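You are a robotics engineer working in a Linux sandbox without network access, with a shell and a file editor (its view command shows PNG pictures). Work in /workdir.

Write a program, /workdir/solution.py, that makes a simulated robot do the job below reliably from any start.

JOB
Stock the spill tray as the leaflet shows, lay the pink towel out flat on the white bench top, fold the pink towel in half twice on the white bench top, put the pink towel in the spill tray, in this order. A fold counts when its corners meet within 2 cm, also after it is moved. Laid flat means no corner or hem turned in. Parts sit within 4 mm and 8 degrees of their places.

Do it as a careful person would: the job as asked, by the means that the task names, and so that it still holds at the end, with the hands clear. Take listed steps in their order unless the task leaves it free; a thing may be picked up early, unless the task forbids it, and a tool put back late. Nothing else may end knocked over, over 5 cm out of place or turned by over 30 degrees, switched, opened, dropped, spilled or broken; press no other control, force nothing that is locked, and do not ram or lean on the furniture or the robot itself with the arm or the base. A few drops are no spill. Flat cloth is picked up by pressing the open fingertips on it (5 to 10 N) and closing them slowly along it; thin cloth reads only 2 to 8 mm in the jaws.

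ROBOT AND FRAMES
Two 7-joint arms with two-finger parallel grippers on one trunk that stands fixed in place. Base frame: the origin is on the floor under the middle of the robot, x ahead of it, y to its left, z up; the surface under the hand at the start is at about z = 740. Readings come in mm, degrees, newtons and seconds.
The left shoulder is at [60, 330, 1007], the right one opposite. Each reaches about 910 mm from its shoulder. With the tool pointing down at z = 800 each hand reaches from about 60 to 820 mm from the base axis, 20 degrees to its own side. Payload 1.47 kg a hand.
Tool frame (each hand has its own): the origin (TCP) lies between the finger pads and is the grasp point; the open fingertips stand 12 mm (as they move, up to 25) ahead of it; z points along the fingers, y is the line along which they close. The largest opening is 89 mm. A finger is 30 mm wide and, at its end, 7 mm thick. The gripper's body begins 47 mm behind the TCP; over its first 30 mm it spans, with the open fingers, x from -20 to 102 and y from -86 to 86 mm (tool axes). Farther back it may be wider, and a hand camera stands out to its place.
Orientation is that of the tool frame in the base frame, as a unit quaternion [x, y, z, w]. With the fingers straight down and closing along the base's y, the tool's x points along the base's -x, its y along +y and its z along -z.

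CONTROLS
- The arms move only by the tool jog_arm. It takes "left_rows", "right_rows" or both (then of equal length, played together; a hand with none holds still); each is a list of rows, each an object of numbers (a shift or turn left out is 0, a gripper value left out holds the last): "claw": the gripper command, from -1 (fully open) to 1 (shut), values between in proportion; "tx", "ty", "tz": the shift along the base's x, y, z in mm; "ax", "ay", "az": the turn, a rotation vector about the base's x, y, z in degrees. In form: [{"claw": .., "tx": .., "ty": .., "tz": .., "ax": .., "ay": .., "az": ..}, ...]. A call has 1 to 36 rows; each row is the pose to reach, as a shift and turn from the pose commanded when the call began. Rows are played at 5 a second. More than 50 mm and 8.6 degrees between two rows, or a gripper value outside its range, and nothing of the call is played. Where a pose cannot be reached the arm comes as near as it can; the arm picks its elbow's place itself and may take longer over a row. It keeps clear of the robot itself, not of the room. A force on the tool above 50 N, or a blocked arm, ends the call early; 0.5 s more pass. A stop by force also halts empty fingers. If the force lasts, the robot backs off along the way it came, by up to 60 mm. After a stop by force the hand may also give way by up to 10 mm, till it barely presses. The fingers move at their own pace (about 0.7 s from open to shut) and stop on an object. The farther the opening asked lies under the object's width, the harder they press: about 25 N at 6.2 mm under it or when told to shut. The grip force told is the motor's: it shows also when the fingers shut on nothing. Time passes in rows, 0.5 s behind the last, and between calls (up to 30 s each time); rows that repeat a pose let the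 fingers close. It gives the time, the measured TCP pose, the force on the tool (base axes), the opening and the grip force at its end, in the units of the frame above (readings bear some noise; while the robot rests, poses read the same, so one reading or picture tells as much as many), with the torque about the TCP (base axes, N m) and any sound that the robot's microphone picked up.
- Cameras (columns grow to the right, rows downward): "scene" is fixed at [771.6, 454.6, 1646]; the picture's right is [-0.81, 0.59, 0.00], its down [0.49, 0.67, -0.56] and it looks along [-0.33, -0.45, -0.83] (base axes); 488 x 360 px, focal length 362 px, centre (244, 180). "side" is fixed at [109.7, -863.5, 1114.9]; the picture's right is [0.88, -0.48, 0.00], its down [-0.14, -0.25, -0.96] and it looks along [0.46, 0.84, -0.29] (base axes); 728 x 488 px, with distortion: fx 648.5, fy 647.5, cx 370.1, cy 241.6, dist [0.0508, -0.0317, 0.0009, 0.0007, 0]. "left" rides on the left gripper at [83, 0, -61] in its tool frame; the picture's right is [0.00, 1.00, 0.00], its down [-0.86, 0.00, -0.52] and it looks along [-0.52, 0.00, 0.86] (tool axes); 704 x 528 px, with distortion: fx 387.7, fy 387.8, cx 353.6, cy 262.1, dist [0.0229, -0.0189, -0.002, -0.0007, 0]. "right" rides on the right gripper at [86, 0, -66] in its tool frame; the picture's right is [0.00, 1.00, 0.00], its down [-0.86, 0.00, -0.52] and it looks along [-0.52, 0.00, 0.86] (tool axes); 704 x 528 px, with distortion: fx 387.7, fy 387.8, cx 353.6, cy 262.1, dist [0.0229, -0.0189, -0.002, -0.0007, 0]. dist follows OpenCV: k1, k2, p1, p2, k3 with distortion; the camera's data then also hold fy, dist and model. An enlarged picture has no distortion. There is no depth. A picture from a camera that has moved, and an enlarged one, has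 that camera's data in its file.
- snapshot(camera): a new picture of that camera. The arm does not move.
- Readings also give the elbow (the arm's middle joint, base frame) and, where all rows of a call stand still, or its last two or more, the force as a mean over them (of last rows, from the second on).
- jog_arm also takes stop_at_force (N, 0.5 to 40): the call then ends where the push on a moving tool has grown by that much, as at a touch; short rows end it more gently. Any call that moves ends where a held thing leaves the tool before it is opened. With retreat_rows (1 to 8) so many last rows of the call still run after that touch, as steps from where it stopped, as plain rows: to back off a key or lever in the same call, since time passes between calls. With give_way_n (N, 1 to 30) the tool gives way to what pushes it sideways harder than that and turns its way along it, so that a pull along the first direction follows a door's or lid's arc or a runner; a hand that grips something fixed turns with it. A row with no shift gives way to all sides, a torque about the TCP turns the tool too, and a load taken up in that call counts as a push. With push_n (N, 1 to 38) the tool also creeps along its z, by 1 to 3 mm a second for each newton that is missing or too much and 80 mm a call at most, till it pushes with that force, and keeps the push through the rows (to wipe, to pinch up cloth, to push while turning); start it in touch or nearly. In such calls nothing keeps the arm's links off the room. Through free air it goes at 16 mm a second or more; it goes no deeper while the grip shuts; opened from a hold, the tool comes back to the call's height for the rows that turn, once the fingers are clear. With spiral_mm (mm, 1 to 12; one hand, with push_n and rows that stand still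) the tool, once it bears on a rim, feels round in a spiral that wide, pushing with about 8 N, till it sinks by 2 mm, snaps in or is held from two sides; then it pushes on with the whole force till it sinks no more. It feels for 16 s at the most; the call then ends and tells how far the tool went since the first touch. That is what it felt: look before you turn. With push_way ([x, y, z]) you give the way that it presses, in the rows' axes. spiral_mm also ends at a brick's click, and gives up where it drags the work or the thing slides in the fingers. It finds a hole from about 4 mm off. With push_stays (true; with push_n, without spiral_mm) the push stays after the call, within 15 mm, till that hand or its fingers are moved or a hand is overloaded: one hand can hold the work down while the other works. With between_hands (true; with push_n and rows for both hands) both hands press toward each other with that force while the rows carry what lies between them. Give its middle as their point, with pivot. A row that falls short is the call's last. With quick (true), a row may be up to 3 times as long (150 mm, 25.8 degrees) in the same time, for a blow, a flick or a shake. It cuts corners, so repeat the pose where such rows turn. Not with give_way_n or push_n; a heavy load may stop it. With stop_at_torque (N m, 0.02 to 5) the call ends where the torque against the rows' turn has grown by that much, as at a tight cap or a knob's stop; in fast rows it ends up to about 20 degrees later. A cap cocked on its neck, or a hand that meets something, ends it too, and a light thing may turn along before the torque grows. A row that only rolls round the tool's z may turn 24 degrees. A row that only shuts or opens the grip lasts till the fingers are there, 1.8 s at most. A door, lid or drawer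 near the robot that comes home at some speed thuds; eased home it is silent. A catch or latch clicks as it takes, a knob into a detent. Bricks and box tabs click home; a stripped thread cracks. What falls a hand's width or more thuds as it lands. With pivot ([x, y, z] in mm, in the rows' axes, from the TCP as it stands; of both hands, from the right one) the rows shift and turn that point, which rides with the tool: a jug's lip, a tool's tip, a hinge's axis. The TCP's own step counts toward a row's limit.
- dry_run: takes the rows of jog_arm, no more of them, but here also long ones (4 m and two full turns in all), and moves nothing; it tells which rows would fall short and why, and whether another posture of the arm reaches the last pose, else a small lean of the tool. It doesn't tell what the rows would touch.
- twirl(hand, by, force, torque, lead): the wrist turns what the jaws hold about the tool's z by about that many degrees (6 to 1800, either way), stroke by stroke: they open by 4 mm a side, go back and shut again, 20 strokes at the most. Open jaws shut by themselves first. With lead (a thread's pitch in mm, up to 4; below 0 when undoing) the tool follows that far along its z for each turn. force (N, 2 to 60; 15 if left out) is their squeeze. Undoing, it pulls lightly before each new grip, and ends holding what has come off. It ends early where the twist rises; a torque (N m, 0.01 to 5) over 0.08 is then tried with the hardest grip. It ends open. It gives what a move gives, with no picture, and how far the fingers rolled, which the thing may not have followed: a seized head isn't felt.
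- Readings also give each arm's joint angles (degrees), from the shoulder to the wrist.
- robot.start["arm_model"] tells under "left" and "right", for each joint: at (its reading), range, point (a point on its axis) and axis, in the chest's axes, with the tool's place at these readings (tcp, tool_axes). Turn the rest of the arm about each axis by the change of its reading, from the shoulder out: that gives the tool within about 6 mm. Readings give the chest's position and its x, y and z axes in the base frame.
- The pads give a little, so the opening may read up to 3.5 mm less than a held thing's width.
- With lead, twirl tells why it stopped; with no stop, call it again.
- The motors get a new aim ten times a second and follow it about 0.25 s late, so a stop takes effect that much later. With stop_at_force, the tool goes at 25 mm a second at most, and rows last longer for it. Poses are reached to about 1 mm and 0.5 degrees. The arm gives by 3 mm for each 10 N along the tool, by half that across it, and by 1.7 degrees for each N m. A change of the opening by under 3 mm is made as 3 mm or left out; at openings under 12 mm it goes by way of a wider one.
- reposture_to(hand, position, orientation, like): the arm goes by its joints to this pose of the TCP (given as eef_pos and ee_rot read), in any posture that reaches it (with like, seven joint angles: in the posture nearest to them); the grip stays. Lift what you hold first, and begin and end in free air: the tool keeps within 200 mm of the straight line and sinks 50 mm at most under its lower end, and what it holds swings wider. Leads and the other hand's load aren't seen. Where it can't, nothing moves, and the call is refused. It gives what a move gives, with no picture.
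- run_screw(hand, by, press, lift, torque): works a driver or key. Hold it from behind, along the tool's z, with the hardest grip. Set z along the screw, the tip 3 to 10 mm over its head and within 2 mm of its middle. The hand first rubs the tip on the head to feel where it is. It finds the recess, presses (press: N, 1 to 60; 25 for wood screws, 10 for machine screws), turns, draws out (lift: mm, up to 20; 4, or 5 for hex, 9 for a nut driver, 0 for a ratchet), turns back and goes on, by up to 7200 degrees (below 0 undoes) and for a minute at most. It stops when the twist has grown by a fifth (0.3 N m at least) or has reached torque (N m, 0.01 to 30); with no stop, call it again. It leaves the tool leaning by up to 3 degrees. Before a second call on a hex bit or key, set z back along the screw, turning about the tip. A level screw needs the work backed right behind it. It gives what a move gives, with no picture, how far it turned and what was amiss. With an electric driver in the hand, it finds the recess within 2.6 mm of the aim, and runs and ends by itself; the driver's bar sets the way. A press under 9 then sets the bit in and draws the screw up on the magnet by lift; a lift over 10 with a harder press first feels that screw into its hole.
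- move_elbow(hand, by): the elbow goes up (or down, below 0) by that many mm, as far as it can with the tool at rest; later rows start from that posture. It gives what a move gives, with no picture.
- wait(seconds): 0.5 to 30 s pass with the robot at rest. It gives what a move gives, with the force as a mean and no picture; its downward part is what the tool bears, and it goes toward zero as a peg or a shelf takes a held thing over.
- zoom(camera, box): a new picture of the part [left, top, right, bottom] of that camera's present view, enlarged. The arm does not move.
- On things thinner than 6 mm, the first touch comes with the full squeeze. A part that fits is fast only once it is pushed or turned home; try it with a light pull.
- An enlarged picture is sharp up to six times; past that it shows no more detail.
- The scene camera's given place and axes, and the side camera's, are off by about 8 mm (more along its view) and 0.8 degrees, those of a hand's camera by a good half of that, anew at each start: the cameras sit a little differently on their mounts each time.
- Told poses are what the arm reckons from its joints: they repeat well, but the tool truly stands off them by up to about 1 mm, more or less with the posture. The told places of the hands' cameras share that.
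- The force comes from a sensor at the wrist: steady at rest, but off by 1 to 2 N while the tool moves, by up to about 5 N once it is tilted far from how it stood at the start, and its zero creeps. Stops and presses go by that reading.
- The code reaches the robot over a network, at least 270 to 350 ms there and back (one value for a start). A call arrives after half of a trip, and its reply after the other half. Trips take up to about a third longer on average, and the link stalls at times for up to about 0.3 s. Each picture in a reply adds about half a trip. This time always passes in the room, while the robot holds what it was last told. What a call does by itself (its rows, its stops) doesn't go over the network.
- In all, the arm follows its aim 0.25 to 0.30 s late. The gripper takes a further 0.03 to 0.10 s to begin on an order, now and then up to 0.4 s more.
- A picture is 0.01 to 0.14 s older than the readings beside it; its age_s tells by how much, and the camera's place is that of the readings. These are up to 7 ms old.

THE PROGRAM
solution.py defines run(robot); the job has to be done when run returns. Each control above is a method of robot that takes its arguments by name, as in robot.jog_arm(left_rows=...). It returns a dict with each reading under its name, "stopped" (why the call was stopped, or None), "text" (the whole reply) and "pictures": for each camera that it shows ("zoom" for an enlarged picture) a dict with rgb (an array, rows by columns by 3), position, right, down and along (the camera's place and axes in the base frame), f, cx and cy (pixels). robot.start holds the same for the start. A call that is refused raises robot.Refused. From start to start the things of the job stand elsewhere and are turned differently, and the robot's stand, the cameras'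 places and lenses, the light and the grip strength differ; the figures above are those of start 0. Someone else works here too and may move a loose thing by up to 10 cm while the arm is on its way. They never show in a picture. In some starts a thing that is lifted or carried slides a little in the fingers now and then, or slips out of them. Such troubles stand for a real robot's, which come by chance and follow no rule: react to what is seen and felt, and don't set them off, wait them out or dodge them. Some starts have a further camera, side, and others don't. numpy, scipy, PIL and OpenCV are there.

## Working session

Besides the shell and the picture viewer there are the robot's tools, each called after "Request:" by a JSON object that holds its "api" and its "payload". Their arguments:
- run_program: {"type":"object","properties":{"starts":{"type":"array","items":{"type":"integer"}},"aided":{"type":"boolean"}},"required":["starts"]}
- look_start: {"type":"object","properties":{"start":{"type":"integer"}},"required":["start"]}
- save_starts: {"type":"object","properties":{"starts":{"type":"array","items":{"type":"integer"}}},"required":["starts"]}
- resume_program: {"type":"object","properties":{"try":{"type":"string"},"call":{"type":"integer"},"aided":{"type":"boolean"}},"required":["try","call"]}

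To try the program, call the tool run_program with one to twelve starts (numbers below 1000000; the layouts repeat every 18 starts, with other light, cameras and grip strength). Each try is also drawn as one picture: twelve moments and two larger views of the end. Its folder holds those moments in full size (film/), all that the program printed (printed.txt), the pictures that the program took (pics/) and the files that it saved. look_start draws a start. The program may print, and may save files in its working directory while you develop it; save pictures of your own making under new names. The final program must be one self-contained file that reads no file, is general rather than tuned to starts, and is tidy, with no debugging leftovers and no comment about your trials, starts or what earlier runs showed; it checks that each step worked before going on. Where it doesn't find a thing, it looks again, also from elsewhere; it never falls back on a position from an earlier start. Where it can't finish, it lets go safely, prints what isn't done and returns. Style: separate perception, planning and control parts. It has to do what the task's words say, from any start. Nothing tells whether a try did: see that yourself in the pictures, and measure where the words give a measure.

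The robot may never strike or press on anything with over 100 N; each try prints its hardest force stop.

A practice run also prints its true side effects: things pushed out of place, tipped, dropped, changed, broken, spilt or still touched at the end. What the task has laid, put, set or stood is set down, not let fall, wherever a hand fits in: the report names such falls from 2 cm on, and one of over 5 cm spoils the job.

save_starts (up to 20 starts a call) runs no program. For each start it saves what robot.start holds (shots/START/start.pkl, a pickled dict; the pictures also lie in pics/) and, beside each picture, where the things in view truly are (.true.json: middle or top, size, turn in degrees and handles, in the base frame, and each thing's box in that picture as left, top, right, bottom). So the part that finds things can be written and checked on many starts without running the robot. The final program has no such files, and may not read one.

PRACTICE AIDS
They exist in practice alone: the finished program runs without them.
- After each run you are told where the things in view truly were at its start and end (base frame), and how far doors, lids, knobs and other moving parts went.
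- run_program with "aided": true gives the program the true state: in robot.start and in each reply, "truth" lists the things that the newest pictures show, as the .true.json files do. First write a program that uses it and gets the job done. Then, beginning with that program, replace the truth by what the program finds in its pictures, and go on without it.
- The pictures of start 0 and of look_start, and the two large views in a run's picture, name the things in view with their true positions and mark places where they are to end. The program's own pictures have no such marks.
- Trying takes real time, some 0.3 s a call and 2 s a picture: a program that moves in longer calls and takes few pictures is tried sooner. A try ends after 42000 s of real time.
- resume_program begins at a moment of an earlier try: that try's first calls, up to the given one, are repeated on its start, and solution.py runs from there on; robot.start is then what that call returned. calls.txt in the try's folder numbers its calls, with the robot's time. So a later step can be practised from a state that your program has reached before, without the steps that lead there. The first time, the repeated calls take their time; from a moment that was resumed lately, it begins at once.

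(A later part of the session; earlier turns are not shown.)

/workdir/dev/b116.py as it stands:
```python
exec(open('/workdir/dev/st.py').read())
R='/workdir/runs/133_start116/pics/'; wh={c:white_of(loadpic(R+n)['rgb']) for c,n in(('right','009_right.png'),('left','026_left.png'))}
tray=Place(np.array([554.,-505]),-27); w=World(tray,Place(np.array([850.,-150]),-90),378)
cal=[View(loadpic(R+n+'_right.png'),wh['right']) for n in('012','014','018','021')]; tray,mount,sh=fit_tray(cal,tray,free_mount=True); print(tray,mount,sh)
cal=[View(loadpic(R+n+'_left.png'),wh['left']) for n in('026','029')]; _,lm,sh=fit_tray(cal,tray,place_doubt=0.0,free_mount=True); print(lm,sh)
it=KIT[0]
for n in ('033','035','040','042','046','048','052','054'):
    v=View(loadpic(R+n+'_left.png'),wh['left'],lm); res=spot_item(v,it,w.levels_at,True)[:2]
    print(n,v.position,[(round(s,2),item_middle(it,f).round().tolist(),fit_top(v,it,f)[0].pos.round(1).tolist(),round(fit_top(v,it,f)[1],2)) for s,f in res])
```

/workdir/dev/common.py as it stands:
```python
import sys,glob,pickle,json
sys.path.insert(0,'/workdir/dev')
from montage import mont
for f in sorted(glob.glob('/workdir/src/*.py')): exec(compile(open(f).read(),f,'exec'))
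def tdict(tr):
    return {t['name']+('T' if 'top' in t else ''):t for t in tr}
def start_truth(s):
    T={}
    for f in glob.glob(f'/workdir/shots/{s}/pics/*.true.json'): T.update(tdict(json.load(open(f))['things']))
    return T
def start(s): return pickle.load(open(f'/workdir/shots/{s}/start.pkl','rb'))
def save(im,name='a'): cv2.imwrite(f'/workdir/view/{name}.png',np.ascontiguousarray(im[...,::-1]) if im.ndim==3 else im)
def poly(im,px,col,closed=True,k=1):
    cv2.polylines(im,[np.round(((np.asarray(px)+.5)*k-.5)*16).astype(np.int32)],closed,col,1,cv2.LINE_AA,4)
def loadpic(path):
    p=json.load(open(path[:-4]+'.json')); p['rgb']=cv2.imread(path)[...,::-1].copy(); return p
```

```bash
cd /workdir && export OMP_NUM_THREADS=1 OPENBLAS_NUM_THREADS=1; python3 dev/b116.py; sed -n 1,60p src/h_plan.py; sed -n 180,348p src/h_plan.py
```

```text
Place(xy=array([ 554. , -506.4]), yaw=np.float64(-26.85325795162733)) [ 0.2 -0.4 -0.4 -2.   0.8 -1.2] 0.956386292834891
[ 0.4  0.1  0.1 -4.4 -2.6  4.9] 1.0
033 [ 536.5  256.3 1191.1] [(0.95, [823.0, 118.0, 796.0], [822.4, 118.2, 740.0], 0.91)]
035 [ 537.   547.5 1190.6] []
040 [735.1 263.7 914.6] [(0.97, [822.0, 115.0, 796.0], [821.2, 116.3, 740.0], 0.91), (0.49, [816.0, 134.0, 796.0], [809.9, 136.0, 740.0], 0.38)]
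042 [744.8 245.  887.2] [(0.94, [824.0, 113.0, 796.0], [823.3, 113.6, 740.0], 0.0), (0.47, [813.0, 137.0, 796.0], [811.9, 136.0, 740.0], 0.33)]
046 [735.3 259.8 916.9] [(0.94, [825.0, 114.0, 796.0], [823.8, 114.3, 740.0], 0.94), (0.49, [818.0, 131.0, 796.0], [811.9, 134.4, 740.0], 0.38)]
048 [746.6 244.4 886.3] [(0.96, [823.0, 114.0, 796.0], [821.9, 114.2, 740.0], 0.0), (0.47, [813.0, 138.0, 796.0], [814.7, 136.5, 740.0], 0.0)]
052 [733.7 259.  912.6] [(0.97, [823.0, 115.0, 796.0], [821.7, 116.0, 740.0], 0.92), (0.48, [816.0, 133.0, 796.0], [809.9, 135.8, 740.0], 0.4)]
054 [743.7 242.9 885.4] [(0.89, [826.0, 109.0, 796.0], [828.4, 106.4, 740.0], 0.83), (0.47, [815.0, 135.0, 796.0], [819.7, 136.1, 740.0], 0.0)]


# ======================================================================================
# Planning: what is where, reach and clearance
# ======================================================================================

SHOULDER = {hand: np.array([60.0, 330.0 * SIDE[hand], 1007.0]) for hand in HANDS}
ARM_SPAN = (150.0, 634.0)
WRIST_BEHIND_TCP, WRIST_OFFSET = 247.0, 76.0
TRUNK_FRONT, TRUNK_TOP = 205.0, 1150.0
CAMERA_IN_TOOL = np.array([85.0, 0.0, -63.0])
HIGH_Z = 1100.0
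ROOM_TO_SLIDE = 30.0


@dataclass
class World:
    """What is known of the things on the bench."""
    tray: Place = None
    leaflet: Place = None
    front_x: float = None
    towel: np.ndarray = None
    loose: dict = field(default_factory=dict)
    stocked: list = field(default_factory=list)
    failed_grasps: list = field(default_factory=list)

    @property
    def well(self):
        return self.tray.to_base(rectangle(WELL_SIZE, WELL_CENTRE))

    def pocket(self, item):
        """The item's pose when it is seated."""
        return Frame(self.tray.to_base([item.pocket_x, POCKET_Y, TRAY_FLOOR]), turn3(self.tray.yaw * UP))

    def stocked_solids(self):
        return [self.pocket(item).to_base(item_solid(item)) for item in self.stocked]

    def solids(self, but=(), towel=True, tray=True):
        found = [frame.to_base(item_solid(item)) for item, frame in self.loose.items() if item not in but]
        found += self.stocked_solids() + [self.leaflet.to_base(leaflet_solid())]
        if tray:
            found += tray_parts(self.tray)
        if towel and self.towel is not None:
            found.append(prism(self.towel, BENCH_Z, BENCH_Z + 60))
        return found

    def levels_at(self, xy):
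        """The heights at which a thing about here could rest; none if it is off the bench or out of reach."""
        if (xy[0] < self.front_x - 25 or min(norm(xy - SHOULDER[hand][:2]) for hand in HANDS) > 880
                or outside_by(rectangle(LEAFLET_FOOT), self.leaflet.to_local(xy))[0] < -15):
            return []
        on_tray = self.tray.to_local(xy)
        if outside_by(rectangle(TRAY_SIZE), on_tray)[0] < 0:
            return [TRAY_FLOOR] + [TRAY_TOP] * int(on_tray[1] > 35)
        if self.towel is not None and outside_by(self.towel, xy)[0] < -15:
            return [BENCH_Z, BENCH_Z + 20, BENCH_Z + 40]
        return [BENCH_Z]


class Obstacles:
# ======================================================================================

LOOK_BACK = 115.0
LEANS = (0, 10, -10, 18, -18, 26, -26, 34, 42)


@dataclass(frozen=True)
class Grasp:
    """A hand's pose on an item; held is the item's pose in the tool frame."""
    hand: str
    pose: Pose
    width: float
    held: Frame
    cost: float = 0.0

    @property
    def opening(self):
        return min(self.width + 34.0, 89.0)

    def backed_off(self, distance):
        return self.pose.shifted(-distance * self.pose.axes[:, 2])

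    def is_like(self, other):
        return (self.hand == other.hand and norm(self.pose.pos - other.pose.pos) < 30
                and turn_between(self.pose, other.pose) < 20)

    def pose_for(self, frame, near_yaw):
        """The hand's pose that brings the held item to this pose."""
        axes = frame.axes @ self.held.axes.T
        return Pose.from_axes(frame.pos - axes @ self.held.pos, axes, near_yaw)


def upright_holds(item, frame, leans):
    """Place, yaw, lean, width and cost of each way to hold an upright item."""
    if item.is_round:
        sides = [(yaw, item.size[0]) for yaw in np.arange(0.0, 360.0, 15.0)]
    else:
        sides = [(frame.yaw + 90 * k, item.size[(k + 1) % 2]) for k in range(4)]
    return [(frame.to_base((item.grip_height + abs(lean) / 4) * UP), yaw, lean * heading(yaw), width,
             abs(lean) + 10 * (lean < 0)) for (yaw, width), lean in itertools.product(sides, leans)]


def lying_holds(item, frame):
    """The same for a lying item: from its top end at a slant, to stand it up, or else from above, to turn it;
    where the arm does not reach that far, leaning across it."""
    level = frame.to_base(item_solid(item))[:, 2].min()
    width = item.size[-1 if abs(frame.axes[2, 0]) > 0.7 else 0]
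    ways = [(0.62, 0, -52, 0), (0.62, 0, -44, 10)]
    ways += [(share, turn, lean, 100 + abs(lean + 30) / 3 + 50 * abs(share - 0.5))
             for share in (0.15, 0.3, 0.5, 0.66) for turn in (0, 180) for lean in (0, -15, -30, 25)]
    spots = [frame.to_base(way[0] * item.height * UP) for way in ways]
    holds = [(at_height(spot, max(spot[2], level + 30)), frame.yaw + turn, lean * heading(frame.yaw + turn), width, cost)
             for spot, (_, turn, lean, cost) in zip(spots, ways)]
    for share, yaw, way in itertools.product((0.5, 0.3), (frame.yaw, frame.yaw + 180), (50, 90, 130, -50, -90, -130)):
        spot = frame.to_base(share * item.height * UP)
        lean = 20 * heading(yaw + way) / abs(heading(way)[1])
        fingers = Pose(spot, yaw, lean).axes[:, 2]
        holds.append((spot + (level + 34 - spot[2]) / fingers[2] * fingers, yaw, lean, width, 150 + norm(lean) - share))
    return holds


def grasps(world, hand, item, frame, for_pocket=False, count=None):
    """Ways for a hand to take an item, best first, among all or the first so many kinds of hold;
    for the pocket, only those from straight above that fit it."""
    hard = Obstacles(world.solids(but=[item], towel=False))
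    soft = Obstacles(world.solids(but=[item]))
    if frame.is_upright:
        holds = upright_holds(item, frame, (0,) if for_pocket else LEANS)
    else:
        holds = [] if for_pocket else lying_holds(item, frame)
    found = []
    for pos, yaw, lean, width, cost in holds[:count]:
        pose = Pose(pos, wound(hand, pos, yaw), lean)
        grasp = Grasp(hand, pose, width, pose.relative(frame))
        if for_pocket and width != item.size[-1] or any(map(grasp.is_like, world.failed_grasps)):
            continue
        if not all(can_take(hand, p) for p in (pose, pose.shifted(60 * UP), grasp.backed_off(LOOK_BACK))):
            continue
        swept = np.array([grasp.backed_off(d).to_base(hand_points(grasp.opening)) for d in (0, 30, 70, LOOK_BACK)])
        gap = hard.gap(swept)
        if gap > 4:
            cost += 2 * max(25 - gap, 0) + max(10 - soft.gap(swept), 0) + abs(pose.yaw - middle_yaw(hand, pos)) / 40
            found.append(replace(grasp, cost=cost))
    return sorted(found, key=lambda grasp: grasp.cost)


def pocket_pose(world, item):
    """The right hand's pose with the item seated: fingers across the rack, camera where it has most room."""
    pos = world.pocket(item).to_base(item.grip_height * UP)
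    obstacles = Obstacles(world.solids(but=[item], towel=False, tray=False))
    options = []
    for turn in (180.0, 0.0):
        pose = Pose(pos, wound("right", pos, world.tray.yaw + turn))
        if can_take("right", pose):
            options.append((obstacles.gap(pose.to_base(hand_points(item.size[-1] + 16))), pose))
    if not options:
        raise Trouble(f"the pocket of the {item.name} is out of reach")
    return max(options, key=lambda option: min(option[0], 7.0))[1]


def righting(grasp):
    """The turn that sets the held item upright; None if the hand cannot lean that far."""
    turn = turn_onto(grasp.pose.carrying(grasp.held).axes[:, 2], UP)
    return turn if (turn @ grasp.pose.axes)[2, 2] < -0.62 else None


def is_handy(world, item, frame):
    """Whether an upright item can be taken for its pocket, or a lying one to be set upright."""
    if frame.is_upright:
        return bool(grasps(world, "right", item, frame, for_pocket=True))
    options = [grasp for hand in HANDS for grasp in grasps(world, hand, item, frame, count=2)]
    return any(righting(grasp) is not None and grasp.cost < 45 for grasp in options)


def relay_pose(world, item, grasp):
    """The pose that sets the held item down: upright if the hand can do that, or else as it is in a better place,
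    or else where it was."""
    axes, turn = grasp.pose.carrying(grasp.held).axes, righting(grasp)
    upright = [] if turn is None else setting_down(world, item, grasp, turn @ axes)
    return next(itertools.chain(upright, setting_down(world, item, grasp, axes)), grasp.pose)


def setting_down(world, item, grasp, axes):
    """Poses that set the held item down free on the bench, tilted as these axes are, where it is handy; best first."""
    stands = axes[2, 2] > 0.9
    others = [hull_of(solid[:, :2]) for solid in world.solids(but=[item], tray=False) + [tray_solid(world.tray)]]
    spots = LevelMap((world.front_x + 70, -420), (720, 400), 20.0 if stands else 30.0).points.reshape(-1, 2)
    room = np.min([outside_by(outline, spots) for outline in others], 0) - (item.radius if stands else item.height / 2)
    way = np.linalg.norm(spots - grasp.pose.pos[:2], axis=1)
    obstacles = Obstacles(world.solids(but=[item], towel=False))
    points = hand_points(grasp.opening)
    for index in np.argsort(way / 12 - np.minimum(room, 75)):
        xy = spots[index]
        taker = "right" if in_reach("right", Pose(at_height(xy + 12 * unit(xy), 940.0), 0.0)) else "left"
        if room[index] < 15 or stands and taker == "left":
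            continue
        first = 0.0 if stands else bearing(SHOULDER[taker][:2] - xy) - bearing(axes[:, 2])
        for turn in first + np.array([0, -30, 30, -60, 60, -90, 90, -125, 125, 180]):
            goal = resting(item, xy, turn3(turn * UP) @ axes)
            pose = grasp.pose_for(goal, middle_yaw(grasp.hand, xy))
            if (can_take(grasp.hand, pose) and in_reach(grasp.hand, pose.shifted(100 * UP))
                    and pose.to_base(points)[:, 2].min() > BENCH_Z + 2
                    and obstacles.gap([pose.shifted(z * UP).to_base(points) for z in (0, 50, 100)]) > 12
                    and is_handy(world, item, goal)):
                yield pose
                break


def dragging(world, item, frame):
    """A hand, its pose with the shut fingertips on top of a lying item, and the shift that draws the item
    into the open; or None."""
    obstacles = Obstacles(world.solids(but=[item], towel=False))
    solid = frame.to_base(item_solid(item))
    axis = frame.to_base(np.linspace(0, item.height, 5)[:, None] * UP)
    points = hand_points(0.0)
    leans = np.array([(0, 0), *circle(50, count=8)], float)
    options = []
    for shift in (at_height(50 * heading(way), 0.0) for way in frame.yaw + np.arange(0, 360, 45)):
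        gaps = [obstacles.gap(axis + share * shift) for share in (0, 0.3, 0.6, 1)]
        if min(gaps) < gaps[0] - 4:
            continue
        for hand, spot, turn, lean in itertools.product(HANDS, axis[1:4], range(0, 360, 90), leans):
            pose = Pose(at_height(spot, solid[:, 2].max() + 4), wound(hand, spot, frame.yaw + turn), lean)
            pose = pose.shifted(-fingertip_lead(0) * pose.axes[:, 2])
            path = [pose.shifted(90 * UP), pose, pose.shifted(shift), pose.shifted(shift + 90 * UP)]
            if all(can_take(hand, stop) for stop in path) and obstacles.gap([stop.to_base(points) for stop in path]) > 4:
                options.append((gaps[-1] - norm(lean) / 5, hand, pose, shift))
                break
    return max(options, key=lambda option: option[0])[1:] if options else None
```

```bash
cd /workdir && export OMP_NUM_THREADS=1 OPENBLAS_NUM_THREADS=1; python3 dev/simrub.py; cat /tmp/rubs.txt | cut -c1-330 | head -80
```

```text
bench counts [ 0  0  3 39 21] tray [ 0  0  4 17 25]
132 (0, 0, 0) [0.26 0.  ] calls/success 1005
132 (2, 18.6, 0.1) [0.79 0.57] calls/success 367
132 (3, 18.6, 0.1) [0.76 0.54] calls/success 380
132 (3, 20, 0.1) [0.8  0.64] calls/success 365
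132 (3, 20, 0.03) [0.81 0.71] calls/success 368
132+3 (0, 0, 0) [0.56 0.  ] calls/success 463
132+3 (2, 18.6, 0.1) [0.84 0.27] calls/success 326
132+3 (3, 18.6, 0.1) [0.87 0.3 ] calls/success 318
132+3 (3, 20, 0.1) [0.84 0.33] calls/success 331
132+3 (3, 20, 0.03) [0.86 0.32] calls/success 323
133 (0, 0, 0) [0.22 0.  ] calls/success 1206
133 (2, 18.6, 0.1) [0.34 0.17] calls/success 790
133 (3, 18.6, 0.1) [0.33 0.16] calls/success 819
133 (3, 20, 0.1) [0.36 0.22] calls/success 760
133 (3, 20, 0.03) [0.36 0.27] calls/success 768
bench133 (0, 0, 0) [0. 0.] calls/success 26000
bench133 (2, 18.6, 0.1) [0.08 0.14] calls/success 3207
bench133 (3, 18.6, 0.1) [0.04 0.15] calls/success 6431
bench133 (3, 20, 0.1) [0.14 0.39] calls/success 2018
bench133 (3, 20, 0.03) [0.22 0.56] calls/success 1300
  RUB {'push': 4.0, 'inset': 45.0, 'z0': 0.0, 'h': 13, 'F': 3.5, 'v': [14.0, -1.0], 'before': [[0.0, 0.0], [8.0, -7.0], [3.0, -8.0], [-11.0, -4.0]], 'moved': [[0.0, 0.0], [7.0, -3.0], [10.0, -4.0], [12.0, -3.0]], 'z': [[0.0, 4.0, 12.0, 22.0], [0.0, 1.0, 10.0, 21.0]]}
  RUB {'push': 14.0, 'inset': 45.0, 'z0': -0.1, 'h': 10, 'F': 12.7, 'v': [14.0, -1.0], 'before': [[0.0, 0.0], [15.0, -10.0], [13.0, -12.0], [1.0, -7.0]], 'moved': [[0.0, 0.0], [7.0, -2.0], [8.0, -2.0], [13.0, -2.0]], 'z': [[0.0, 1.0, 10.0, 21.0], [0.0, 0.0, 7.0, 20.0]]}
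  RUB {'push': 2.0, 'inset': 30.0, 'z0': -0.2, 'h': 20, 'F': 0.9, 'v': [-12.0, 7.0], 'before': [[0.0, 0.0], [22.0, -13.0], [21.0, -14.0], [14.0, -9.0]], 'moved': [[0.0, 0.0], [-4.0, 3.0], [-5.0, 5.0], [-8.0, 6.0]], 'z': [[0.0, 0.0, 7.0, 20.0], [0.0, 0.0, 9.0, 22.0]]}
  RUB {'push': 10.0, 'inset': 16.0, 'z0': -0.3, 'h': 8, 'F': 10.3, 'v': [9.0, -10.0], 'before': [[0.0, 0.0], [7.0, -8.0], [-5.0, 5.0], [-10.0, 11.0]], 'moved': [[2.0, -1.0], [5.0, -6.0], [4.0, -4.0], [7.0, -5.0]], 'z': [[0.0, 5.0, 5.0, 18.0], [0.0, 5.0, 6.0, 17.0]]}
  RUB {'push': 6.0, 'inset': 16.0, 'z0': 0.1, 'h': 9, 'F': 7.0, 'v': [8.0, -11.0], 'before': [[0.0, 0.0], [10.0, -13.0], [-3.0, 2.0], [-5.0, 7.0]], 'moved': [[1.0, -1.0], [5.0, -8.0], [6.0, -6.0], [6.0, -6.0]], 'z': [[0.0, 5.0, 6.0, 17.0], [0.0, 4.0, 7.0, 17.0]]}
  RUB {'push': 3.0, 'inset': 30.0, 'z0': -0.1, 'h': 14, 'F': 2.4, 'v': [7.0, -12.0], 'before': [[0.0, 0.0], [14.0, -19.0], [3.0, -2.0], [0.0, 2.0]], 'moved': [[1.0, -1.0], [4.0, -8.0], [6.0, -8.0], [7.0, -8.0]], 'z': [[0.0, 4.0, 7.0, 17.0], [0.0, 3.0, 7.0, 18.0]]}
  RUB {'push': 1.5, 'inset': 16.0, 'z0': -0.7, 'h': 24, 'F': 0.0, 'v': [-14.0, 0.0], 'before': [[0.0, 0.0], [17.0, -26.0], [8.0, -9.0], [6.0, -5.0]], 'moved': [[0.0, 0.0], [0.0, 0.0], [0.0, 0.0], [-1.0, 0.0]], 'z': [[0.0, 3.0, 7.0, 18.0], [0.0, 2.0, 7.0, 18.0]]}
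  RUB {'push': 6.0, 'inset': 16.0, 'z0': -0.5, 'h': 9, 'F': 4.3, 'v': [14.0, 0.0], 'before': [[0.0, 0.0], [17.0, -26.0], [8.0, -9.0], [5.0, -5.0]], 'moved': [[-1.0, 1.0], [2.0, -1.0], [10.0, 0.0], [10.0, 1.0]], 'z': [[0.0, 2.0, 7.0, 18.0], [0.0, 2.0, 3.0, 13.0]]}
  RUB {'push': 10.0, 'inset': 16.0, 'z0': -0.1, 'h': 6, 'F': 9.2, 'v': [-14.0, 0.0], 'before': [[0.0, 0.0], [20.0, -28.0], [19.0, -10.0], [16.0, -5.0]], 'moved': [[-5.0, -0.0], [-8.0, 3.0], [-7.0, 3.0], [-6.0, 3.0]], 'z': [[0.0, 2.0, 3.0, 13.0], [0.0, 1.0, 1.0, 11.0]]}
  RUB {'push': 3.0, 'inset': 45.0, 'z0': 0.3, 'h': 16, 'F': 2.6, 'v': [13.0, 5.0], 'before': [[0.0, 0.0], [3.0, -5.0], [4.0, -16.0], [-11.0, -11.0]], 'moved': [[0.0, 0.0], [9.0, 4.0], [10.0, 4.0], [12.0, 3.0]], 'z': [[4.0, 8.0, 13.0, 19.0], [0.0, 6.0, 10.0, 18.0]]}
  RUB {'push': 6.0, 'inset': 30.0, 'z0': 0.7, 'h': 11, 'F': 6.2, 'v': [13.0, 6.0], 'before': [[0.0, 0.0], [12.0, -1.0], [13.0, -12.0], [1.0, -8.0]], 'moved': [[1.0, -0.0], [1.0, -0.0], [2.0, 3.0], [9.0, 7.0]], 'z': [[0.0, 6.0, 10.0, 18.0], [1.0, 6.0, 10.0, 18.0]]}
  RUB {'push': 6.0, 'inset': 30.0, 'z0': 0.3, 'h': 11, 'F': 5.8, 'v': [0.0, -14.0], 'before': [[0.0, 0.0], [12.0, -1.0], [15.0, -9.0], [9.0, -1.0]], 'moved': [[0.0, 0.0], [0.0, -4.0], [1.0, -5.0], [1.0, -7.0]], 'z': [[1.0, 6.0, 10.0, 18.0], [2.0, 7.0, 9.0, 19.0]]}
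  RUB {'push': 1.5, 'inset': 30.0, 'z0': -0.1, 'h': 25, 'F': 0.3, 'v': [14.0, -0.0], 'before': [[0.0, 0.0], [12.0, -5.0], [16.0, -15.0], [10.0, -9.0]], 'moved': [[0.0, 0.0], [0.0, 0.0], [0.0, 0.0], [0.0, 0.0]], 'z': [[2.0, 7.0, 9.0, 19.0], [2.0, 7.0, 9.0, 19.0]]}
  RUB {'push': 10.0, 'inset': 45.0, 'z0': 0.8, 'h': 9, 'F': 11.4, 'v': [11.0, -8.0], 'before': [[0.0, 0.0], [19.0, -16.0], [6.0, 4.0], [-4.0, 5.0]], 'moved': [[1.0, -1.0], [5.0, -4.0], [7.0, -5.0], [9.0, -5.0]], 'z': [[0.0, 2.0, 9.0, 15.0], [0.0, 1.0, 9.0, 15.0]]}
  RUB {'push': 1.5, 'inset': 16.0, 'z0': 0.7, 'h': 28, 'F': 0.5, 'v': [-13.0, 6.0], 'before': [[0.0, 0.0], [23.0, -19.0], [12.0, 0.0], [4.0, 1.0]], 'moved': [[0.0, 0.0], [0.0, 0.0], [0.0, 0.0], [0.0, 0.0]], 'z': [[0.0, 1.0, 9.0, 15.0], [0.0, 1.0, 9.0, 15.0]]}
  RUB {'push': 10.0, 'inset': 45.0, 'z0': 0.7, 'h': 9, 'F': 10.3, 'v': [10.0, -10.0], 'before': [[0.0, 0.0], [23.0, -19.0], [12.0, 0.0], [4.0, 1.0]], 'moved': [[1.0, -1.0], [5.0, -7.0], [8.0, -7.0], [9.0, -8.0]], 'z': [[0.0, 1.0, 9.0, 15.0], [0.0, 0.0, 10.0, 16.0]]}
  RUB {'push': 10.0, 'inset': 45.0, 'z0': 0.7, 'h': 9, 'F': 11.5, 'v': [14.0, 0.0], 'before': [[0.0, 0.0], [27.0, -25.0], [19.0, -6.0], [12.0, -5.0]], 'moved': [[1.0, -0.0], [3.0, -2.0], [6.0, -1.0], [11.0, -1.0]], 'z': [[0.0, 0.0, 10.0, 16.0], [0.0, 0.0, 9.0, 14.0]]}
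  RUB {'push': 6.0, 'inset': 30.0, 'z0': -0.5, 'h': 12, 'F': 5.6, 'v': [6.0, 13.0], 'before': [[0.0, 0.0], [12.0, -9.0], [5.0, -10.0], [0.0, -18.0]], 'moved': [[-1.0, 0.0], [1.0, 3.0], [1.0, 4.0], [3.0, 11.0]], 'z': [[0.0, 4.0, 14.0, 19.0], [0.0, 4.0, 13.0, 19.0]]}
  RUB {'push': 1.5, 'inset': 30.0, 'z0': -0.4, 'h': 22, 'F': 0.2, 'v': [-11.0, 9.0], 'before': [[0.0, 0.0], [14.0, -6.0], [7.0, -6.0], [4.0, -7.0]], 'moved': [[0.0, 0.0], [0.0, 0.0], [-1.0, 0.0], [-8.0, 6.0]], 'z': [[0.0, 4.0, 13.0, 19.0], [0.0, 4.0, 13.0, 18.0]]}
  RUB {'push': 6.0, 'inset': 45.0, 'z0': -0.2, 'h': 12, 'F': 5.1, 'v': [13.0, -4.0], 'before': [[0.0, 0.0], [14.0, -6.0], [6.0, -6.0], [-3.0, -1.0]], 'moved': [[0.0, 0.0], [6.0, -3.0], [8.0, -3.0], [13.0, -5.0]], 'z': [[0.0, 4.0, 13.0, 18.0], [0.0, 2.0, 13.0, 18.0]]}
  RUB {'push': 10.0, 'inset': 45.0, 'z0': -0.3, 'h': 11, 'F': 8.8, 'v': [14.0, -0.0], 'before': [[0.0, 0.0], [20.0, -9.0], [14.0, -9.0], [10.0, -6.0]], 'moved': [[2.0, 0.0], [3.0, -1.0], [9.0, -1.0], [11.0, -1.0]], 'z': [[0.0, 2.0, 13.0, 18.0], [0.0, 2.0, 10.0, 17.0]]}
  RUB {'push': 6.0, 'inset': 16.0, 'z0': 0.1, 'h': 10, 'F': 4.7, 'v': [0.0, 14.0], 'before': [[0.0, 0.0], [21.0, -10.0], [21.0, -10.0], [19.0, -7.0]], 'moved': [[0.0, 0.0], [0.0, 1.0], [-1.0, 4.0], [-1.0, 7.0]], 'z': [[0.0, 2.0, 10.0, 17.0], [0.0, 1.0, 10.0, 16.0]]}
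  RUB {'push': 3.0, 'inset': 16.0, 'z0': -0.3, 'h': 15, 'F': 2.0, 'v': [-0.0, -14.0], 'before': [[0.0, 0.0], [21.0, -9.0], [20.0, -6.0], [17.0, -1.0]], 'moved': [[-0.0, -1.0], [-0.0, -4.0], [-0.0, -5.0], [1.0, -8.0]], 'z': [[0.0, 1.0, 10.0, 16.0], [0.0, 2.0, 10.0, 16.0]]}
  RUB {'push': 10.0, 'inset': 16.0, 'z0': -1.0, 'h': 10, 'F': 8.6, 'v': [14.0, -1.0], 'before': [[0.0, 0.0], [0.0, -6.0], [-9.0, -5.0], [-23.0, -2.0]], 'moved': [[0.0, 0.0], [5.0, -2.0], [9.0, -2.0], [9.0, -1.0]], 'z': [[0.0, 7.0, 15.0, 20.0], [0.0, 7.0, 15.0, 19.0]]}
  RUB {'push': 6.0, 'inset': 30.0, 'z0': -0.8, 'h': 12, 'F': 4.3, 'v': [14.0, -2.0], 'before': [[0.0, 0.0], [5.0, -9.0], [0.0, -7.0], [-14.0, -3.0]], 'moved': [[0.0, 0.0], [1.0, -0.0], [6.0, -1.0], [11.0, -1.0]], 'z': [[0.0, 7.0, 15.0, 19.0], [0.0, 6.0, 15.0, 19.0]]}
  RUB {'push': 10.0, 'inset': 30.0, 'z0': -0.9, 'h': 11, 'F': 7.6, 'v': [14.0, -3.0], 'before': [[0.0, 0.0], [6.0, -9.0], [6.0, -8.0], [-3.0, -4.0]], 'moved': [[0.0, 0.0], [0.0, 0.0], [0.0, 0.0], [5.0, 1.0]], 'z': [[0.0, 6.0, 15.0, 19.0], [0.0, 6.0, 15.0, 21.0]]}
  RUB {'push': 1.5, 'inset': 16.0, 'z0': -0.6, 'h': 20, 'F': 0.0, 'v': [-14.0, 0.0], 'before': [[0.0, 0.0], [6.0, -9.0], [6.0, -8.0], [2.0, -4.0]], 'moved': [[0.0, 0.0], [0.0, 0.0], [-4.0, 1.0], [-7.0, 2.0]], 'z': [[0.0, 6.0, 15.0, 21.0], [0.0, 6.0, 15.0, 19.0]]}
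  RUB {'push': 1.5, 'inset': 30.0, 'z0': -0.8, 'h': 21, 'F': 0.2, 'v': [-14.0, 0.0], 'before': [[0.0, 0.0], [6.0, -9.0], [2.0, -7.0], [-5.0, -2.0]], 'moved': [[0.0, 0.0], [0.0, 0.0], [-4.0, 1.0], [-8.0, 1.0]], 'z': [[0.0, 6.0, 15.0, 19.0], [0.0, 7.0, 16.0, 19.0]]}
  RUB {'push': 3.0, 'inset': 45.0, 'z0': -0.9, 'h': 16, 'F': 1.9, 'v': [14.0, -0.0], 'before': [[0.0, 0.0], [6.0, -9.0], [-2.0, -6.0], [-13.0, -1.0]], 'moved': [[0.0, 0.0], [1.0, -0.0], [8.0, -1.0], [13.0, -1.0]], 'z': [[0.0, 7.0, 16.0, 19.0], [0.0, 6.0, 15.0, 20.0]]}
  RUB {'push': 3.0, 'inset': 30.0, 'z0': -0.9, 'h': 16, 'F': 1.8, 'v': [12.0, -7.0], 'before': [[0.0, 0.0], [5.0, -16.0], [-15.0, 3.0], [-29.0, 11.0]], 'moved': [[0.0, 0.0], [3.0, -4.0], [6.0, -5.0], [14.0, -7.0]], 'z': [[6.0, 8.0, 9.0, 15.0], [6.0, 10.0, 11.0, 14.0]]}
  RUB {'push': 10.0, 'inset': 16.0, 'z0': -0.5, 'h': 9, 'F': 9.3, 'v': [11.0, -8.0], 'before': [[0.0, 0.0], [8.0, -20.0], [-9.0, -2.0], [-15.0, 4.0]], 'moved': [[0.0, 0.0], [0.0, -6.0], [6.0, -4.0], [10.0, -6.0]], 'z': [[6.0, 10.0, 11.0, 14.0], [6.0, 17.0, 10.0, 14.0]]}
  RUB {'push': 10.0, 'inset': 45.0, 'z0': -0.9, 'h': 11, 'F': 8.4, 'v': [9.0, -11.0], 'before': [[0.0, 0.0], [8.0, -26.0], [-3.0, -6.0], [-6.0, -2.0]], 'moved': [[-0.0, -1.0], [-0.0, -4.0], [6.0, -8.0], [7.0, -9.0]], 'z': [[6.0, 17.0, 10.0, 14.0], [7.0, 19.0, 10.0, 16.0]]}
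  RUB {'push': 10.0, 'inset': 16.0, 'z0': -0.9, 'h': 9, 'F': 8.0, 'v': [-0.0, 14.0], 'before': [[0.0, 0.0], [8.0, -29.0], [4.0, -12.0], [1.0, -10.0]], 'moved': [[0.0, 1.0], [-0.0, -1.0], [-1.0, 3.0], [-1.0, 10.0]], 'z': [[7.0, 19.0, 10.0, 16.0], [5.0, 18.0, 8.0, 11.0]]}
  RUB {'push': 6.0, 'inset': 45.0, 'z0': -1.3, 'h': 12, 'F': 4.8, 'v': [14.0, 0.0], 'before': [[0.0, 0.0], [8.0, -31.0], [2.0, -10.0], [-0.0, -1.0]], 'moved': [[0.0, 0.0], [0.0, 0.0], [4.0, 1.0], [7.0, 2.0]], 'z': [[5.0, 18.0, 8.0, 11.0], [5.0, 20.0, 7.0, 10.0]]}
  RUB {'push': 1.5, 'inset': 45.0, 'z0': -0.9, 'h': 21, 'F': 0.4, 'v': [0.0, -14.0], 'before': [[0.0, 0.0], [8.0, -31.0], [7.0, -9.0], [7.0, 1.0]], 'moved': [[0.0, 0.0], [0.0, -6.0], [1.0, -7.0], [1.0, -10.0]], 'z': [[5.0, 20.0, 7.0, 10.0], [7.0, 21.0, 9.0, 13.0]]}
  RUB {'push': 1.5, 'inset': 45.0, 'z0': -0.9, 'h': 20, 'F': 0.4, 'v': [13.0, 4.0], 'before': [[0.0, 0.0], [2.0, -7.0], [-13.0, 2.0], [-26.0, -5.0]], 'moved': [[0.0, 0.0], [2.0, -1.0], [3.0, 0.0], [5.0, 1.0]], 'z': [[1.0, 7.0, 16.0, 21.0], [1.0, 7.0, 16.0, 21.0]]}
  RUB {'push': 1.5, 'inset': 16.0, 'z0': -0.9, 'h': 20, 'F': 0.0, 'v': [13.0, 5.0], 'before': [[0.0, 0.0], [4.0, -7.0], [-10.0, 2.0], [-21.0, -4.0]], 'moved': [[0.0, 0.0], [0.0, 0.0], [0.0, 0.0], [2.0, 2.0]], 'z': [[1.0, 7.0, 16.0, 21.0], [1.0, 7.0, 16.0, 20.0]]}
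  RUB {'push': 6.0, 'inset': 45.0, 'z0': -1.0, 'h': 12, 'F': 4.4, 'v': [14.0, 1.0], 'before': [[0.0, 0.0], [4.0, -7.0], [-10.0, 2.0], [-19.0, -3.0]], 'moved': [[0.0, 0.0], [1.0, 1.0], [2.0, 0.0], [4.0, 1.0]], 'z': [[1.0, 7.0, 16.0, 20.0], [1.0, 7.0, 16.0, 21.0]]}
  RUB {'push': 6.0, 'inset': 30.0, 'z0': -1.3, 'h': 12, 'F': 4.3, 'v': [-0.0, -14.0], 'before': [[0.0, 0.0], [5.0, -7.0], [-8.0, 2.0], [-15.0, -2.0]], 'moved': [[0.0, 0.0], [-1.0, -4.0], [-2.0, -6.0], [-0.0, -8.0]], 'z': [[1.0, 7.0, 16.0, 21.0], [1.0, 6.0, 16.0, 20.0]]}
  RUB {'push': 6.0, 'inset': 45.0, 'z0': -1.3, 'h': 12, 'F': 4.6, 'v': [-14.0, 0.0], 'before': [[0.0, 0.0], [4.0, -11.0], [-9.0, -4.0], [-15.0, -10.0]], 'moved': [[0.0, 0.0], [-5.0, 0.0], [-6.0, 2.0], [-9.0, 6.0]], 'z': [[1.0, 6.0, 16.0, 20.0], [2.0, 7.0, 16.0, 20.0]]}
  RUB {'push': 6.0, 'inset': 45.0, 'z0': -1.4, 'h': 12, 'F': 4.1, 'v': [-14.0, 0.0], 'before': [[0.0, 0.0], [-1.0, -10.0], [-15.0, -2.0], [-24.0, -5.0]], 'moved': [[-1.0, 0.0], [-3.0, 1.0], [-6.0, 1.0], [-7.0, 2.0]], 'z': [[2.0, 7.0, 16.0, 20.0], [2.0, 7.0, 15.0, 19.0]]}
  RUB {'push': 10.0, 'inset': 16.0, 'z0': 0.0, 'h': 10, 'F': 9.2, 'v': [13.0, 5.0], 'before': [[0.0, 0.0], [6.0, -2.0], [1.0, -10.0], [-16.0, -11.0]], 'moved': [[1.0, 0.0], [4.0, 0.0], [6.0, 0.0], [9.0, 2.0]], 'z': [[0.0, 5.0, 13.0, 25.0], [0.0, 5.0, 14.0, 24.0]]}
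  RUB {'push': 1.5, 'inset': 16.0, 'z0': 0.3, 'h': 23, 'F': 0.4, 'v': [-5.0, 13.0], 'before': [[0.0, 0.0], [9.0, -2.0], [6.0, -10.0], [-8.0, -9.0]], 'moved': [[0.0, 0.0], [0.0, 0.0], [-1.0, -0.0], [0.0, 0.0]], 'z': [[0.0, 5.0, 14.0, 24.0], [0.0, 5.0, 14.0, 24.0]]}
  RUB {'push': 6.0, 'inset': 16.0, 'z0': 0.7, 'h': 11, 'F': 5.9, 'v': [13.0, 5.0], 'before': [[0.0, 0.0], [9.0, -2.0], [5.0, -10.0], [-8.0, -9.0]], 'moved': [[0.0, -1.0], [2.0, 0.0], [7.0, 3.0], [10.0, 4.0]], 'z': [[0.0, 5.0, 14.0, 24.0], [0.0, 4.0, 12.0, 24.0]]}
  RUB {'push': 6.0, 'inset': 16.0, 'z0': 0.5, 'h': 11, 'F': 6.1, 'v': [-0.0, 14.0], 'before': [[0.0, 0.0], [11.0, -1.0], [12.0, -6.0], [2.0, -4.0]], 'moved': [[-0.0, 1.0], [0.0, 0.0], [1.0, 2.0], [-2.0, 14.0]], 'z': [[0.0, 4.0, 12.0, 24.0], [0.0, 4.0, 11.0, 23.0]]}
  RUB {'push': 1.5, 'inset': 30.0, 'z0': 0.3, 'h': 25, 'F': 0.6, 'v': [0.0, -14.0], 'before': [[0.0, 0.0], [11.0, -2.0], [13.0, -5.0], [-0.0, 9.0]], 'moved': [[0.0, 0.0], [0.0, 0.0], [0.0, 0.0], [1.0, -3.0]], 'z': [[0.0, 4.0, 11.0, 23.0], [0.0, 4.0, 11.0, 24.0]]}
  RUB {'push': 3.0, 'inset': 45.0, 'z0': 0.6, 'h': 16, 'F': 3.0, 'v': [-0.0, 14.0], 'before': [[0.0, 0.0], [11.0, -2.0], [13.0, -5.0], [1.0, 6.0]], 'moved': [[0.0, 0.0], [-0.0, 1.0], [-0.0, 6.0], [-2.0, 14.0]], 'z': [[0.0, 4.0, 11.0, 24.0], [0.0, 5.0, 12.0, 22.0]]}
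  RUB {'push': 1.5, 'inset': 45.0, 'z0': 0.3, 'h': 23, 'F': 0.8, 'v': [-12.0, 6.0], 'before': [[0.0, 0.0], [10.0, -2.0], [9.0, -3.0], [2.0, -6.0]], 'moved': [[0.0, 0.0], [0.0, 0.0], [-1.0, -0.0], [-5.0, 4.0]], 'z': [[0.0, 5.0, 11.0, 22.0], [0.0, 5.0, 11.0, 20.0]]}
  RUB {'push': 1.5, 'inset': 45.0, 'z0': 0.5, 'h': 22, 'F': 1.1, 'v': [-13.0, 6.0], 'before': [[0.0, 0.0], [10.0, -2.0], [8.0, -3.0], [-3.0, -2.0]], 'moved': [[0.0, 0.0], [-4.0, 3.0], [-4.0, 3.0], [-7.0, 4.0]], 'z': [[0.0, 5.0, 11.0, 20.0], [0.0, 6.0, 11.0, 20.0]]}
  RUB {'push': 1.5, 'inset': 45.0, 'z0': 0.5, 'h': 22, 'F': 1.1, 'v': [0.0, -14.0], 'before': [[0.0, 0.0], [6.0, 1.0], [4.0, 0.0], [-10.0, 2.0]], 'moved': [[0.0, 0.0], [0.0, -1.0], [0.0, -2.0], [3.0, -5.0]], 'z': [[0.0, 6.0, 11.0, 20.0], [0.0, 5.0, 11.0, 21.0]]}
  RUB {'push': 6.0, 'inset': 30.0, 'z0': 0.6, 'h': 12, 'F': 5.7, 'v': [-0.0, 14.0], 'before': [[0.0, 0.0], [6.0, 0.0], [4.0, -2.0], [-7.0, -3.0]], 'moved': [[0.0, 0.0], [-1.0, 5.0], [-0.0, 8.0], [-2.0, 13.0]], 'z': [[0.0, 5.0, 11.0, 21.0], [0.0, 5.0, 11.0, 19.0]]}
  RUB {'push': 10.0, 'inset': 30.0, 'z0': 0.4, 'h': 10, 'F': 10.8, 'v': [-14.0, 0.0], 'before': [[0.0, 0.0], [5.0, 5.0], [4.0, 6.0], [-9.0, 10.0]], 'moved': [[-1.0, -0.0], [-4.0, -1.0], [-10.0, 3.0], [-9.0, 2.0]], 'z': [[0.0, 5.0, 11.0, 19.0], [0.0, 5.0, 11.0, 18.0]]}
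  RUB {'push': 1.5, 'inset': 30.0, 'z0': 0.3, 'h': 23, 'F': 0.8, 'v': [14.0, 0.0], 'before': [[0.0, 0.0], [2.0, 4.0], [-5.0, 9.0], [-17.0, 12.0]], 'moved': [[0.0, 0.0], [1.0, 0.0], [2.0, -1.0], [9.0, 0.0]], 'z': [[0.0, 5.0, 11.0, 18.0], [0.0, 6.0, 11.0, 19.0]]}
  RUB {'push': 6.0, 'inset': 45.0, 'z0': 1.1, 'h': 14, 'F': 6.8, 'v': [9.0, 11.0], 'before': [[0.0, 0.0], [14.0, -10.0], [13.0, -10.0], [4.0, -13.0]], 'moved': [[0.0, 0.0], [-0.0, 2.0], [1.0, 5.0], [5.0, 8.0]], 'z': [[0.0, 4.0, 10.0, 23.0], [0.0, 4.0, 9.0, 21.0]]}
  RUB {'push': 3.0, 'inset': 30.0, 'z0': 1.2, 'h': 22, 'F': 2.0, 'v': [6.0, 13.0], 'before': [[0.0, 0.0], [14.0, -8.0], [14.0, -5.0], [9.0, -5.0]], 'moved': [[0.0, 0.0], [0.0, 0.0], [-0.0, 1.0], [1.0, 4.0]], 'z': [[0.0, 4.0, 9.0, 21.0], [0.0, 4.0, 9.0, 21.0]]}
  RUB {'push': 10.0, 'inset': 16.0, 'z0': 1.1, 'h': 9, 'F': 9.6, 'v': [-3.0, -14.0], 'before': [[0.0, 0.0], [14.0, -8.0], [14.0, -4.0], [10.0, -1.0]], 'moved': [[0.0, -4.0], [-2.0, -5.0], [-2.0, -5.0], [-2.0, -6.0]], 'z': [[0.0, 4.0, 9.0, 21.0], [0.0, 4.0, 10.0, 20.0]]}
  RUB {'push': 6.0, 'inset': 30.0, 'z0': 0.9, 'h': 14, 'F': 7.1, 'v': [-14.0, -0.0], 'before': [[0.0, 0.0], [12.0, -9.0], [12.0, -5.0], [8.0, -3.0]], 'moved': [[0.0, 0.0], [-3.0, 2.0], [-3.0, 3.0], [-9.0, 4.0]], 'z': [[0.0, 4.0, 10.0, 20.0], [1.0, 5.0, 11.0, 21.0]]}
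  RUB {'push': 1.5, 'inset': 16.0, 'z0': 1.2, 'h': 26, 'F': 1.3, 'v': [-0.0, 14.0], 'before': [[0.0, 0.0], [9.0, -7.0], [9.0, -2.0], [-1.0, 1.0]], 'moved': [[0.0, 0.0], [0.0, 0.0], [0.0, 0.0], [0.0, 0.0]], 'z': [[1.0, 5.0, 11.0, 21.0], [1.0, 5.0, 11.0, 21.0]]}
  RUB {'push': 10.0, 'inset': 45.0, 'z0': 1.1, 'h': 10, 'F': 10.6, 'v': [0.0, -14.0], 'before': [[0.0, 0.0], [9.0, -7.0], [9.0, -2.0], [-1.0, 1.0]], 'moved': [[0.0, -1.0], [1.0, -1.0], [1.0, -3.0], [3.0, -7.0]], 'z': [[1.0, 5.0, 11.0, 21.0], [1.0, 5.0, 10.0, 21.0]]}
  RUB {'push': 1.5, 'inset': 30.0, 'z0': -0.8, 'h': 21, 'F': -0.1, 'v': [-13.0, 5.0], 'before': [[0.0, 0.0], [9.0, -8.0], [5.0, 2.0], [-5.0, 3.0]], 'moved': [[0.0, 0.0], [-0.0, 1.0], [-6.0, 4.0], [-8.0, 4.0]], 'z': [[0.0, 5.0, 10.0, 17.0], [0.0, 5.0, 11.0, 16.0]]}
  RUB {'push': 1.5, 'inset': 16.0, 'z0': -1.2, 'h': 20, 'F': 0.4, 'v': [10.0, -10.0], 'before': [[0.0, 0.0], [9.0, -7.0], [-1.0, 6.0], [-14.0, 7.0]], 'moved': [[0.0, 0.0], [3.0, -5.0], [6.0, -6.0], [9.0, -7.0]], 'z': [[0.0, 5.0, 11.0, 16.0], [0.0, 5.0, 11.0, 16.0]]}
  RUB {'push': 6.0, 'inset': 45.0, 'z0': -0.7, 'h': 12, 'F': 4.5, 'v': [13.0, -5.0], 'before': [[0.0, 0.0], [12.0, -12.0], [6.0, -1.0], [-5.0, 0.0]], 'moved': [[0.0, 0.0], [2.0, -0.0], [8.0, -4.0], [11.0, -4.0]], 'z': [[0.0, 5.0, 11.0, 16.0], [0.0, 4.0, 10.0, 16.0]]}
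  RUB {'push': 3.0, 'inset': 30.0, 'z0': -1.3, 'h': 18, 'F': 1.6, 'v': [-14.0, 0.0], 'before': [[0.0, 0.0], [14.0, -12.0], [14.0, -5.0], [6.0, -4.0]], 'moved': [[0.0, 0.0], [-4.0, 0.0], [-7.0, 1.0], [-8.0, 1.0]], 'z': [[0.0, 4.0, 10.0, 16.0], [0.0, 5.0, 11.0, 17.0]]}
  RUB {'push': 3.0, 'inset': 30.0, 'z0': -0.8, 'h': 16, 'F': 1.7, 'v': [14.0, -0.0], 'before': [[0.0, 0.0], [11.0, -12.0], [8.0, -3.0], [-2.0, -2.0]], 'moved': [[0.0, 0.0], [1.0, 0.0], [5.0, -2.0], [10.0, -0.0]], 'z': [[0.0, 5.0, 11.0, 17.0], [0.0, 4.0, 10.0, 16.0]]}
  RUB {'push': 3.0, 'inset': 16.0, 'z0': -0.6, 'h': 14, 'F': 2.1, 'v': [-14.0, 0.0], 'before': [[0.0, 0.0], [12.0, -12.0], [13.0, -5.0], [8.0, -3.0]], 'moved': [[0.0, 0.0], [-1.0, 1.0], [-4.0, 1.0], [-6.0, 2.0]], 'z': [[0.0, 4.0, 10.0, 16.0], [0.0, 5.0, 11.0, 16.0]]}
  RUB {'push': 1.5, 'inset': 45.0, 'z0': -0.6, 'h': 22, 'F': 0.1, 'v': [-1.0, 14.0], 'before': [[0.0, 0.0], [9.0, -7.0], [6.0, -22.0], [-10.0, -18.0]], 'moved': [[-1.0, -1.0], [-0.0, 1.0], [-1.0, 3.0], [1.0, 7.0]], 'z': [[0.0, 5.0, 14.0, 25.0], [0.0, 5.0, 14.0, 25.0]]}
  RUB {'push': 10.0, 'inset': 16.0, 'z0': -0.8, 'h': 10, 'F': 9.1, 'v': [14.0, 2.0], 'before': [[0.0, 0.0], [9.0, -5.0], [5.0, -18.0], [-9.0, -10.0]], 'moved': [[1.0, 1.0], [1.0, 1.0], [1.0, 1.0], [8.0, 2.0]], 'z': [[0.0, 5.0, 14.0, 25.0], [0.0, 5.0, 13.0, 23.0]]}
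  RUB {'push': 6.0, 'inset': 45.0, 'z0': -0.7, 'h': 12, 'F': 4.4, 'v': [14.0, 1.0], 'before': [[0.0, 0.0], [9.0, -5.0], [5.0, -18.0], [-1.0, -8.0]], 'moved': [[0.0, 0.0], [4.0, -1.0], [6.0, -1.0], [9.0, 0.0]], 'z': [[0.0, 5.0, 13.0, 23.0], [0.0, 4.0, 12.0, 23.0]]}
  RUB {'push': 3.0, 'inset': 16.0, 'z0': -0.3, 'h': 14, 'F': 0.8, 'v': [-0.0, 14.0], 'before': [[0.0, 0.0], [13.0, -5.0], [11.0, -19.0], [8.0, -8.0]], 'moved': [[0.0, 0.0], [0.0, 0.0], [1.0, 3.0], [-1.0, 11.0]], 'z': [[0.0, 4.0, 12.0, 23.0], [0.0, 4.0, 11.0, 20.0]]}
  RUB {'push': 6.0, 'inset': 16.0, 'z0': -0.5, 'h': 10, 'F': 5.5, 'v': [-14.0, -0.0], 'before': [[0.0, 0.0], [13.0, -5.0], [12.0, -16.0], [7.0, 4.0]], 'moved': [[0.0, 0.0], [-7.0, 1.0], [-6.0, -0.0], [-6.0, 4.0]], 'z': [[0.0, 4.0, 11.0, 20.0], [1.0, 5.0, 11.0, 18.0]]}
  RUB {'push': 10.0, 'inset': 30.0, 'z0': -0.5, 'h': 10, 'F': 8.7, 'v': [-14.0, -0.0], 'before': [[0.0, 0.0], [6.0, -5.0], [5.0, -16.0], [1.0, 7.0]], 'moved': [[-1.0, 1.0], [0.0, 0.0], [-2.0, 2.0], [-7.0, 2.0]], 'z': [[1.0, 5.0, 11.0, 18.0], [0.0, 5.0, 13.0, 15.0]]}
  RUB {'push': 6.0, 'inset': 16.0, 'z0': -0.5, 'h': 12, 'F': 4.9, 'v': [14.0, 0.0], 'before': [[0.0, 0.0], [2.0, -3.0], [-3.0, -8.0], [-23.0, -4.0]], 'moved': [[0.0, 0.0], [5.0, -2.0], [7.0, -2.0], [11.0, -1.0]], 'z': [[1.0, 6.0, 14.0, 29.0], [1.0, 6.0, 14.0, 28.0]]}
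  RUB {'push': 3.0, 'inset': 30.0, 'z0': -0.6, 'h': 15, 'F': 2.4, 'v': [14.0, -0.0], 'before': [[0.0, 0.0], [7.0, -4.0], [4.0, -9.0], [-12.0, -4.0]], 'moved': [[0.0, 0.0], [5.0, -2.0], [8.0, -1.0], [9.0, -0.0]], 'z': [[1.0, 6.0, 14.0, 28.0], [0.0, 5.0, 13.0, 28.0]]}
  RUB {'push': 6.0, 'inset': 45.0, 'z0': -0.6, 'h': 12, 'F': 5.5, 'v': [14.0, -1.0], 'before': [[0.0, 0.0], [12.0, -6.0], [12.0, -11.0], [-4.0, -5.0]], 'moved': [[0.0, 0.0], [2.0, -0.0], [4.0, -1.0], [8.0, 0.0]], 'z': [[0.0, 5.0, 13.0, 28.0], [0.0, 4.0, 12.0, 29.0]]}
  RUB {'push': 3.0, 'inset': 45.0, 'z0': -0.4, 'h': 15, 'F': 3.0, 'v': [-0.0, 14.0], 'before': [[0.0, 0.0], [14.0, -6.0], [16.0, -12.0], [4.0, -4.0]], 'moved': [[1.0, 1.0], [-0.0, 1.0], [-0.0, 1.0], [-2.0, 13.0]], 'z': [[0.0, 4.0, 12.0, 29.0], [0.0, 5.0, 12.0, 28.0]]}
  RUB {'push': 3.0, 'inset': 30.0, 'z0': -0.4, 'h': 15, 'F': 1.5, 'v': [-0.0, 14.0], 'before': [[0.0, 0.0], [13.0, -5.0], [16.0, -11.0], [2.0, 7.0]], 'moved': [[0.0, 0.0], [-0.0, 1.0], [0.0, 2.0], [-4.0, 12.0]], 'z': [[0.0, 5.0, 12.0, 28.0], [0.0, 5.0, 12.0, 24.0]]}
  RUB {'push': 3.0, 'inset': 30.0, 'z0': -0.5, 'h': 16, 'F': 0.6, 'v': [-0.0, 14.0], 'before': [[0.0, 0.0], [13.0, -4.0], [16.0, -9.0], [-2.0, 19.0]], 'moved': [[0.0, 0.0], [0.0, 0.0], [-0.0, 8.0], [-1.0, 8.0]], 'z': [[0.0, 5.0, 12.0, 24.0], [0.0, 5.0, 12.0, 22.0]]}
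  RUB {'push': 3.0, 'inset': 45.0, 'z0': -0.2, 'h': 16, 'F': 2.7, 'v': [-0.0, 14.0], 'before': [[0.0, 0.0], [9.0, -4.0], [22.0, -16.0], [11.0, -19.0]], 'moved': [[-1.0, 1.0], [0.0, 5.0], [-2.0, 12.0], [-2.0, 15.0]], 'z': [[0.0, 8.0, 8.0, 17.0], [0.0, 7.0, 9.0, 17.0]]}
  RUB {'push': 1.5, 'inset': 30.0, 'z0': -0.1, 'h': 23, 'F': 0.4, 'v': [-14.0, 4.0], 'before': [[0.0, 0.0], [10.0, 0.0], [20.0, -5.0], [9.0, -5.0]], 'moved': [[0.0, 0.0], [0.0, 0.0], [-1.0, 0.0], [-2.0, 1.0]], 'z': [[0.0, 7.0, 9.0, 17.0], [0.0, 7.0, 9.0, 18.0]]}
  RUB {'push': 3.0, 'inset': 45.0, 'z0': 0.1, 'h': 16, 'F': 2.5, 'v': [11.0, 9.0], 'before': [[0.0, 0.0], [10.0, 0.0], [20.0, -5.0], [7.0, -4.0]], 'moved': [[0.0, 0.0], [0.0, 1.0], [-0.0, 2.0], [7.0, 9.0]], 'z': [[0.0, 7.0, 9.0, 18.0], [0.0, 7.0, 9.0, 13.0]]}
```

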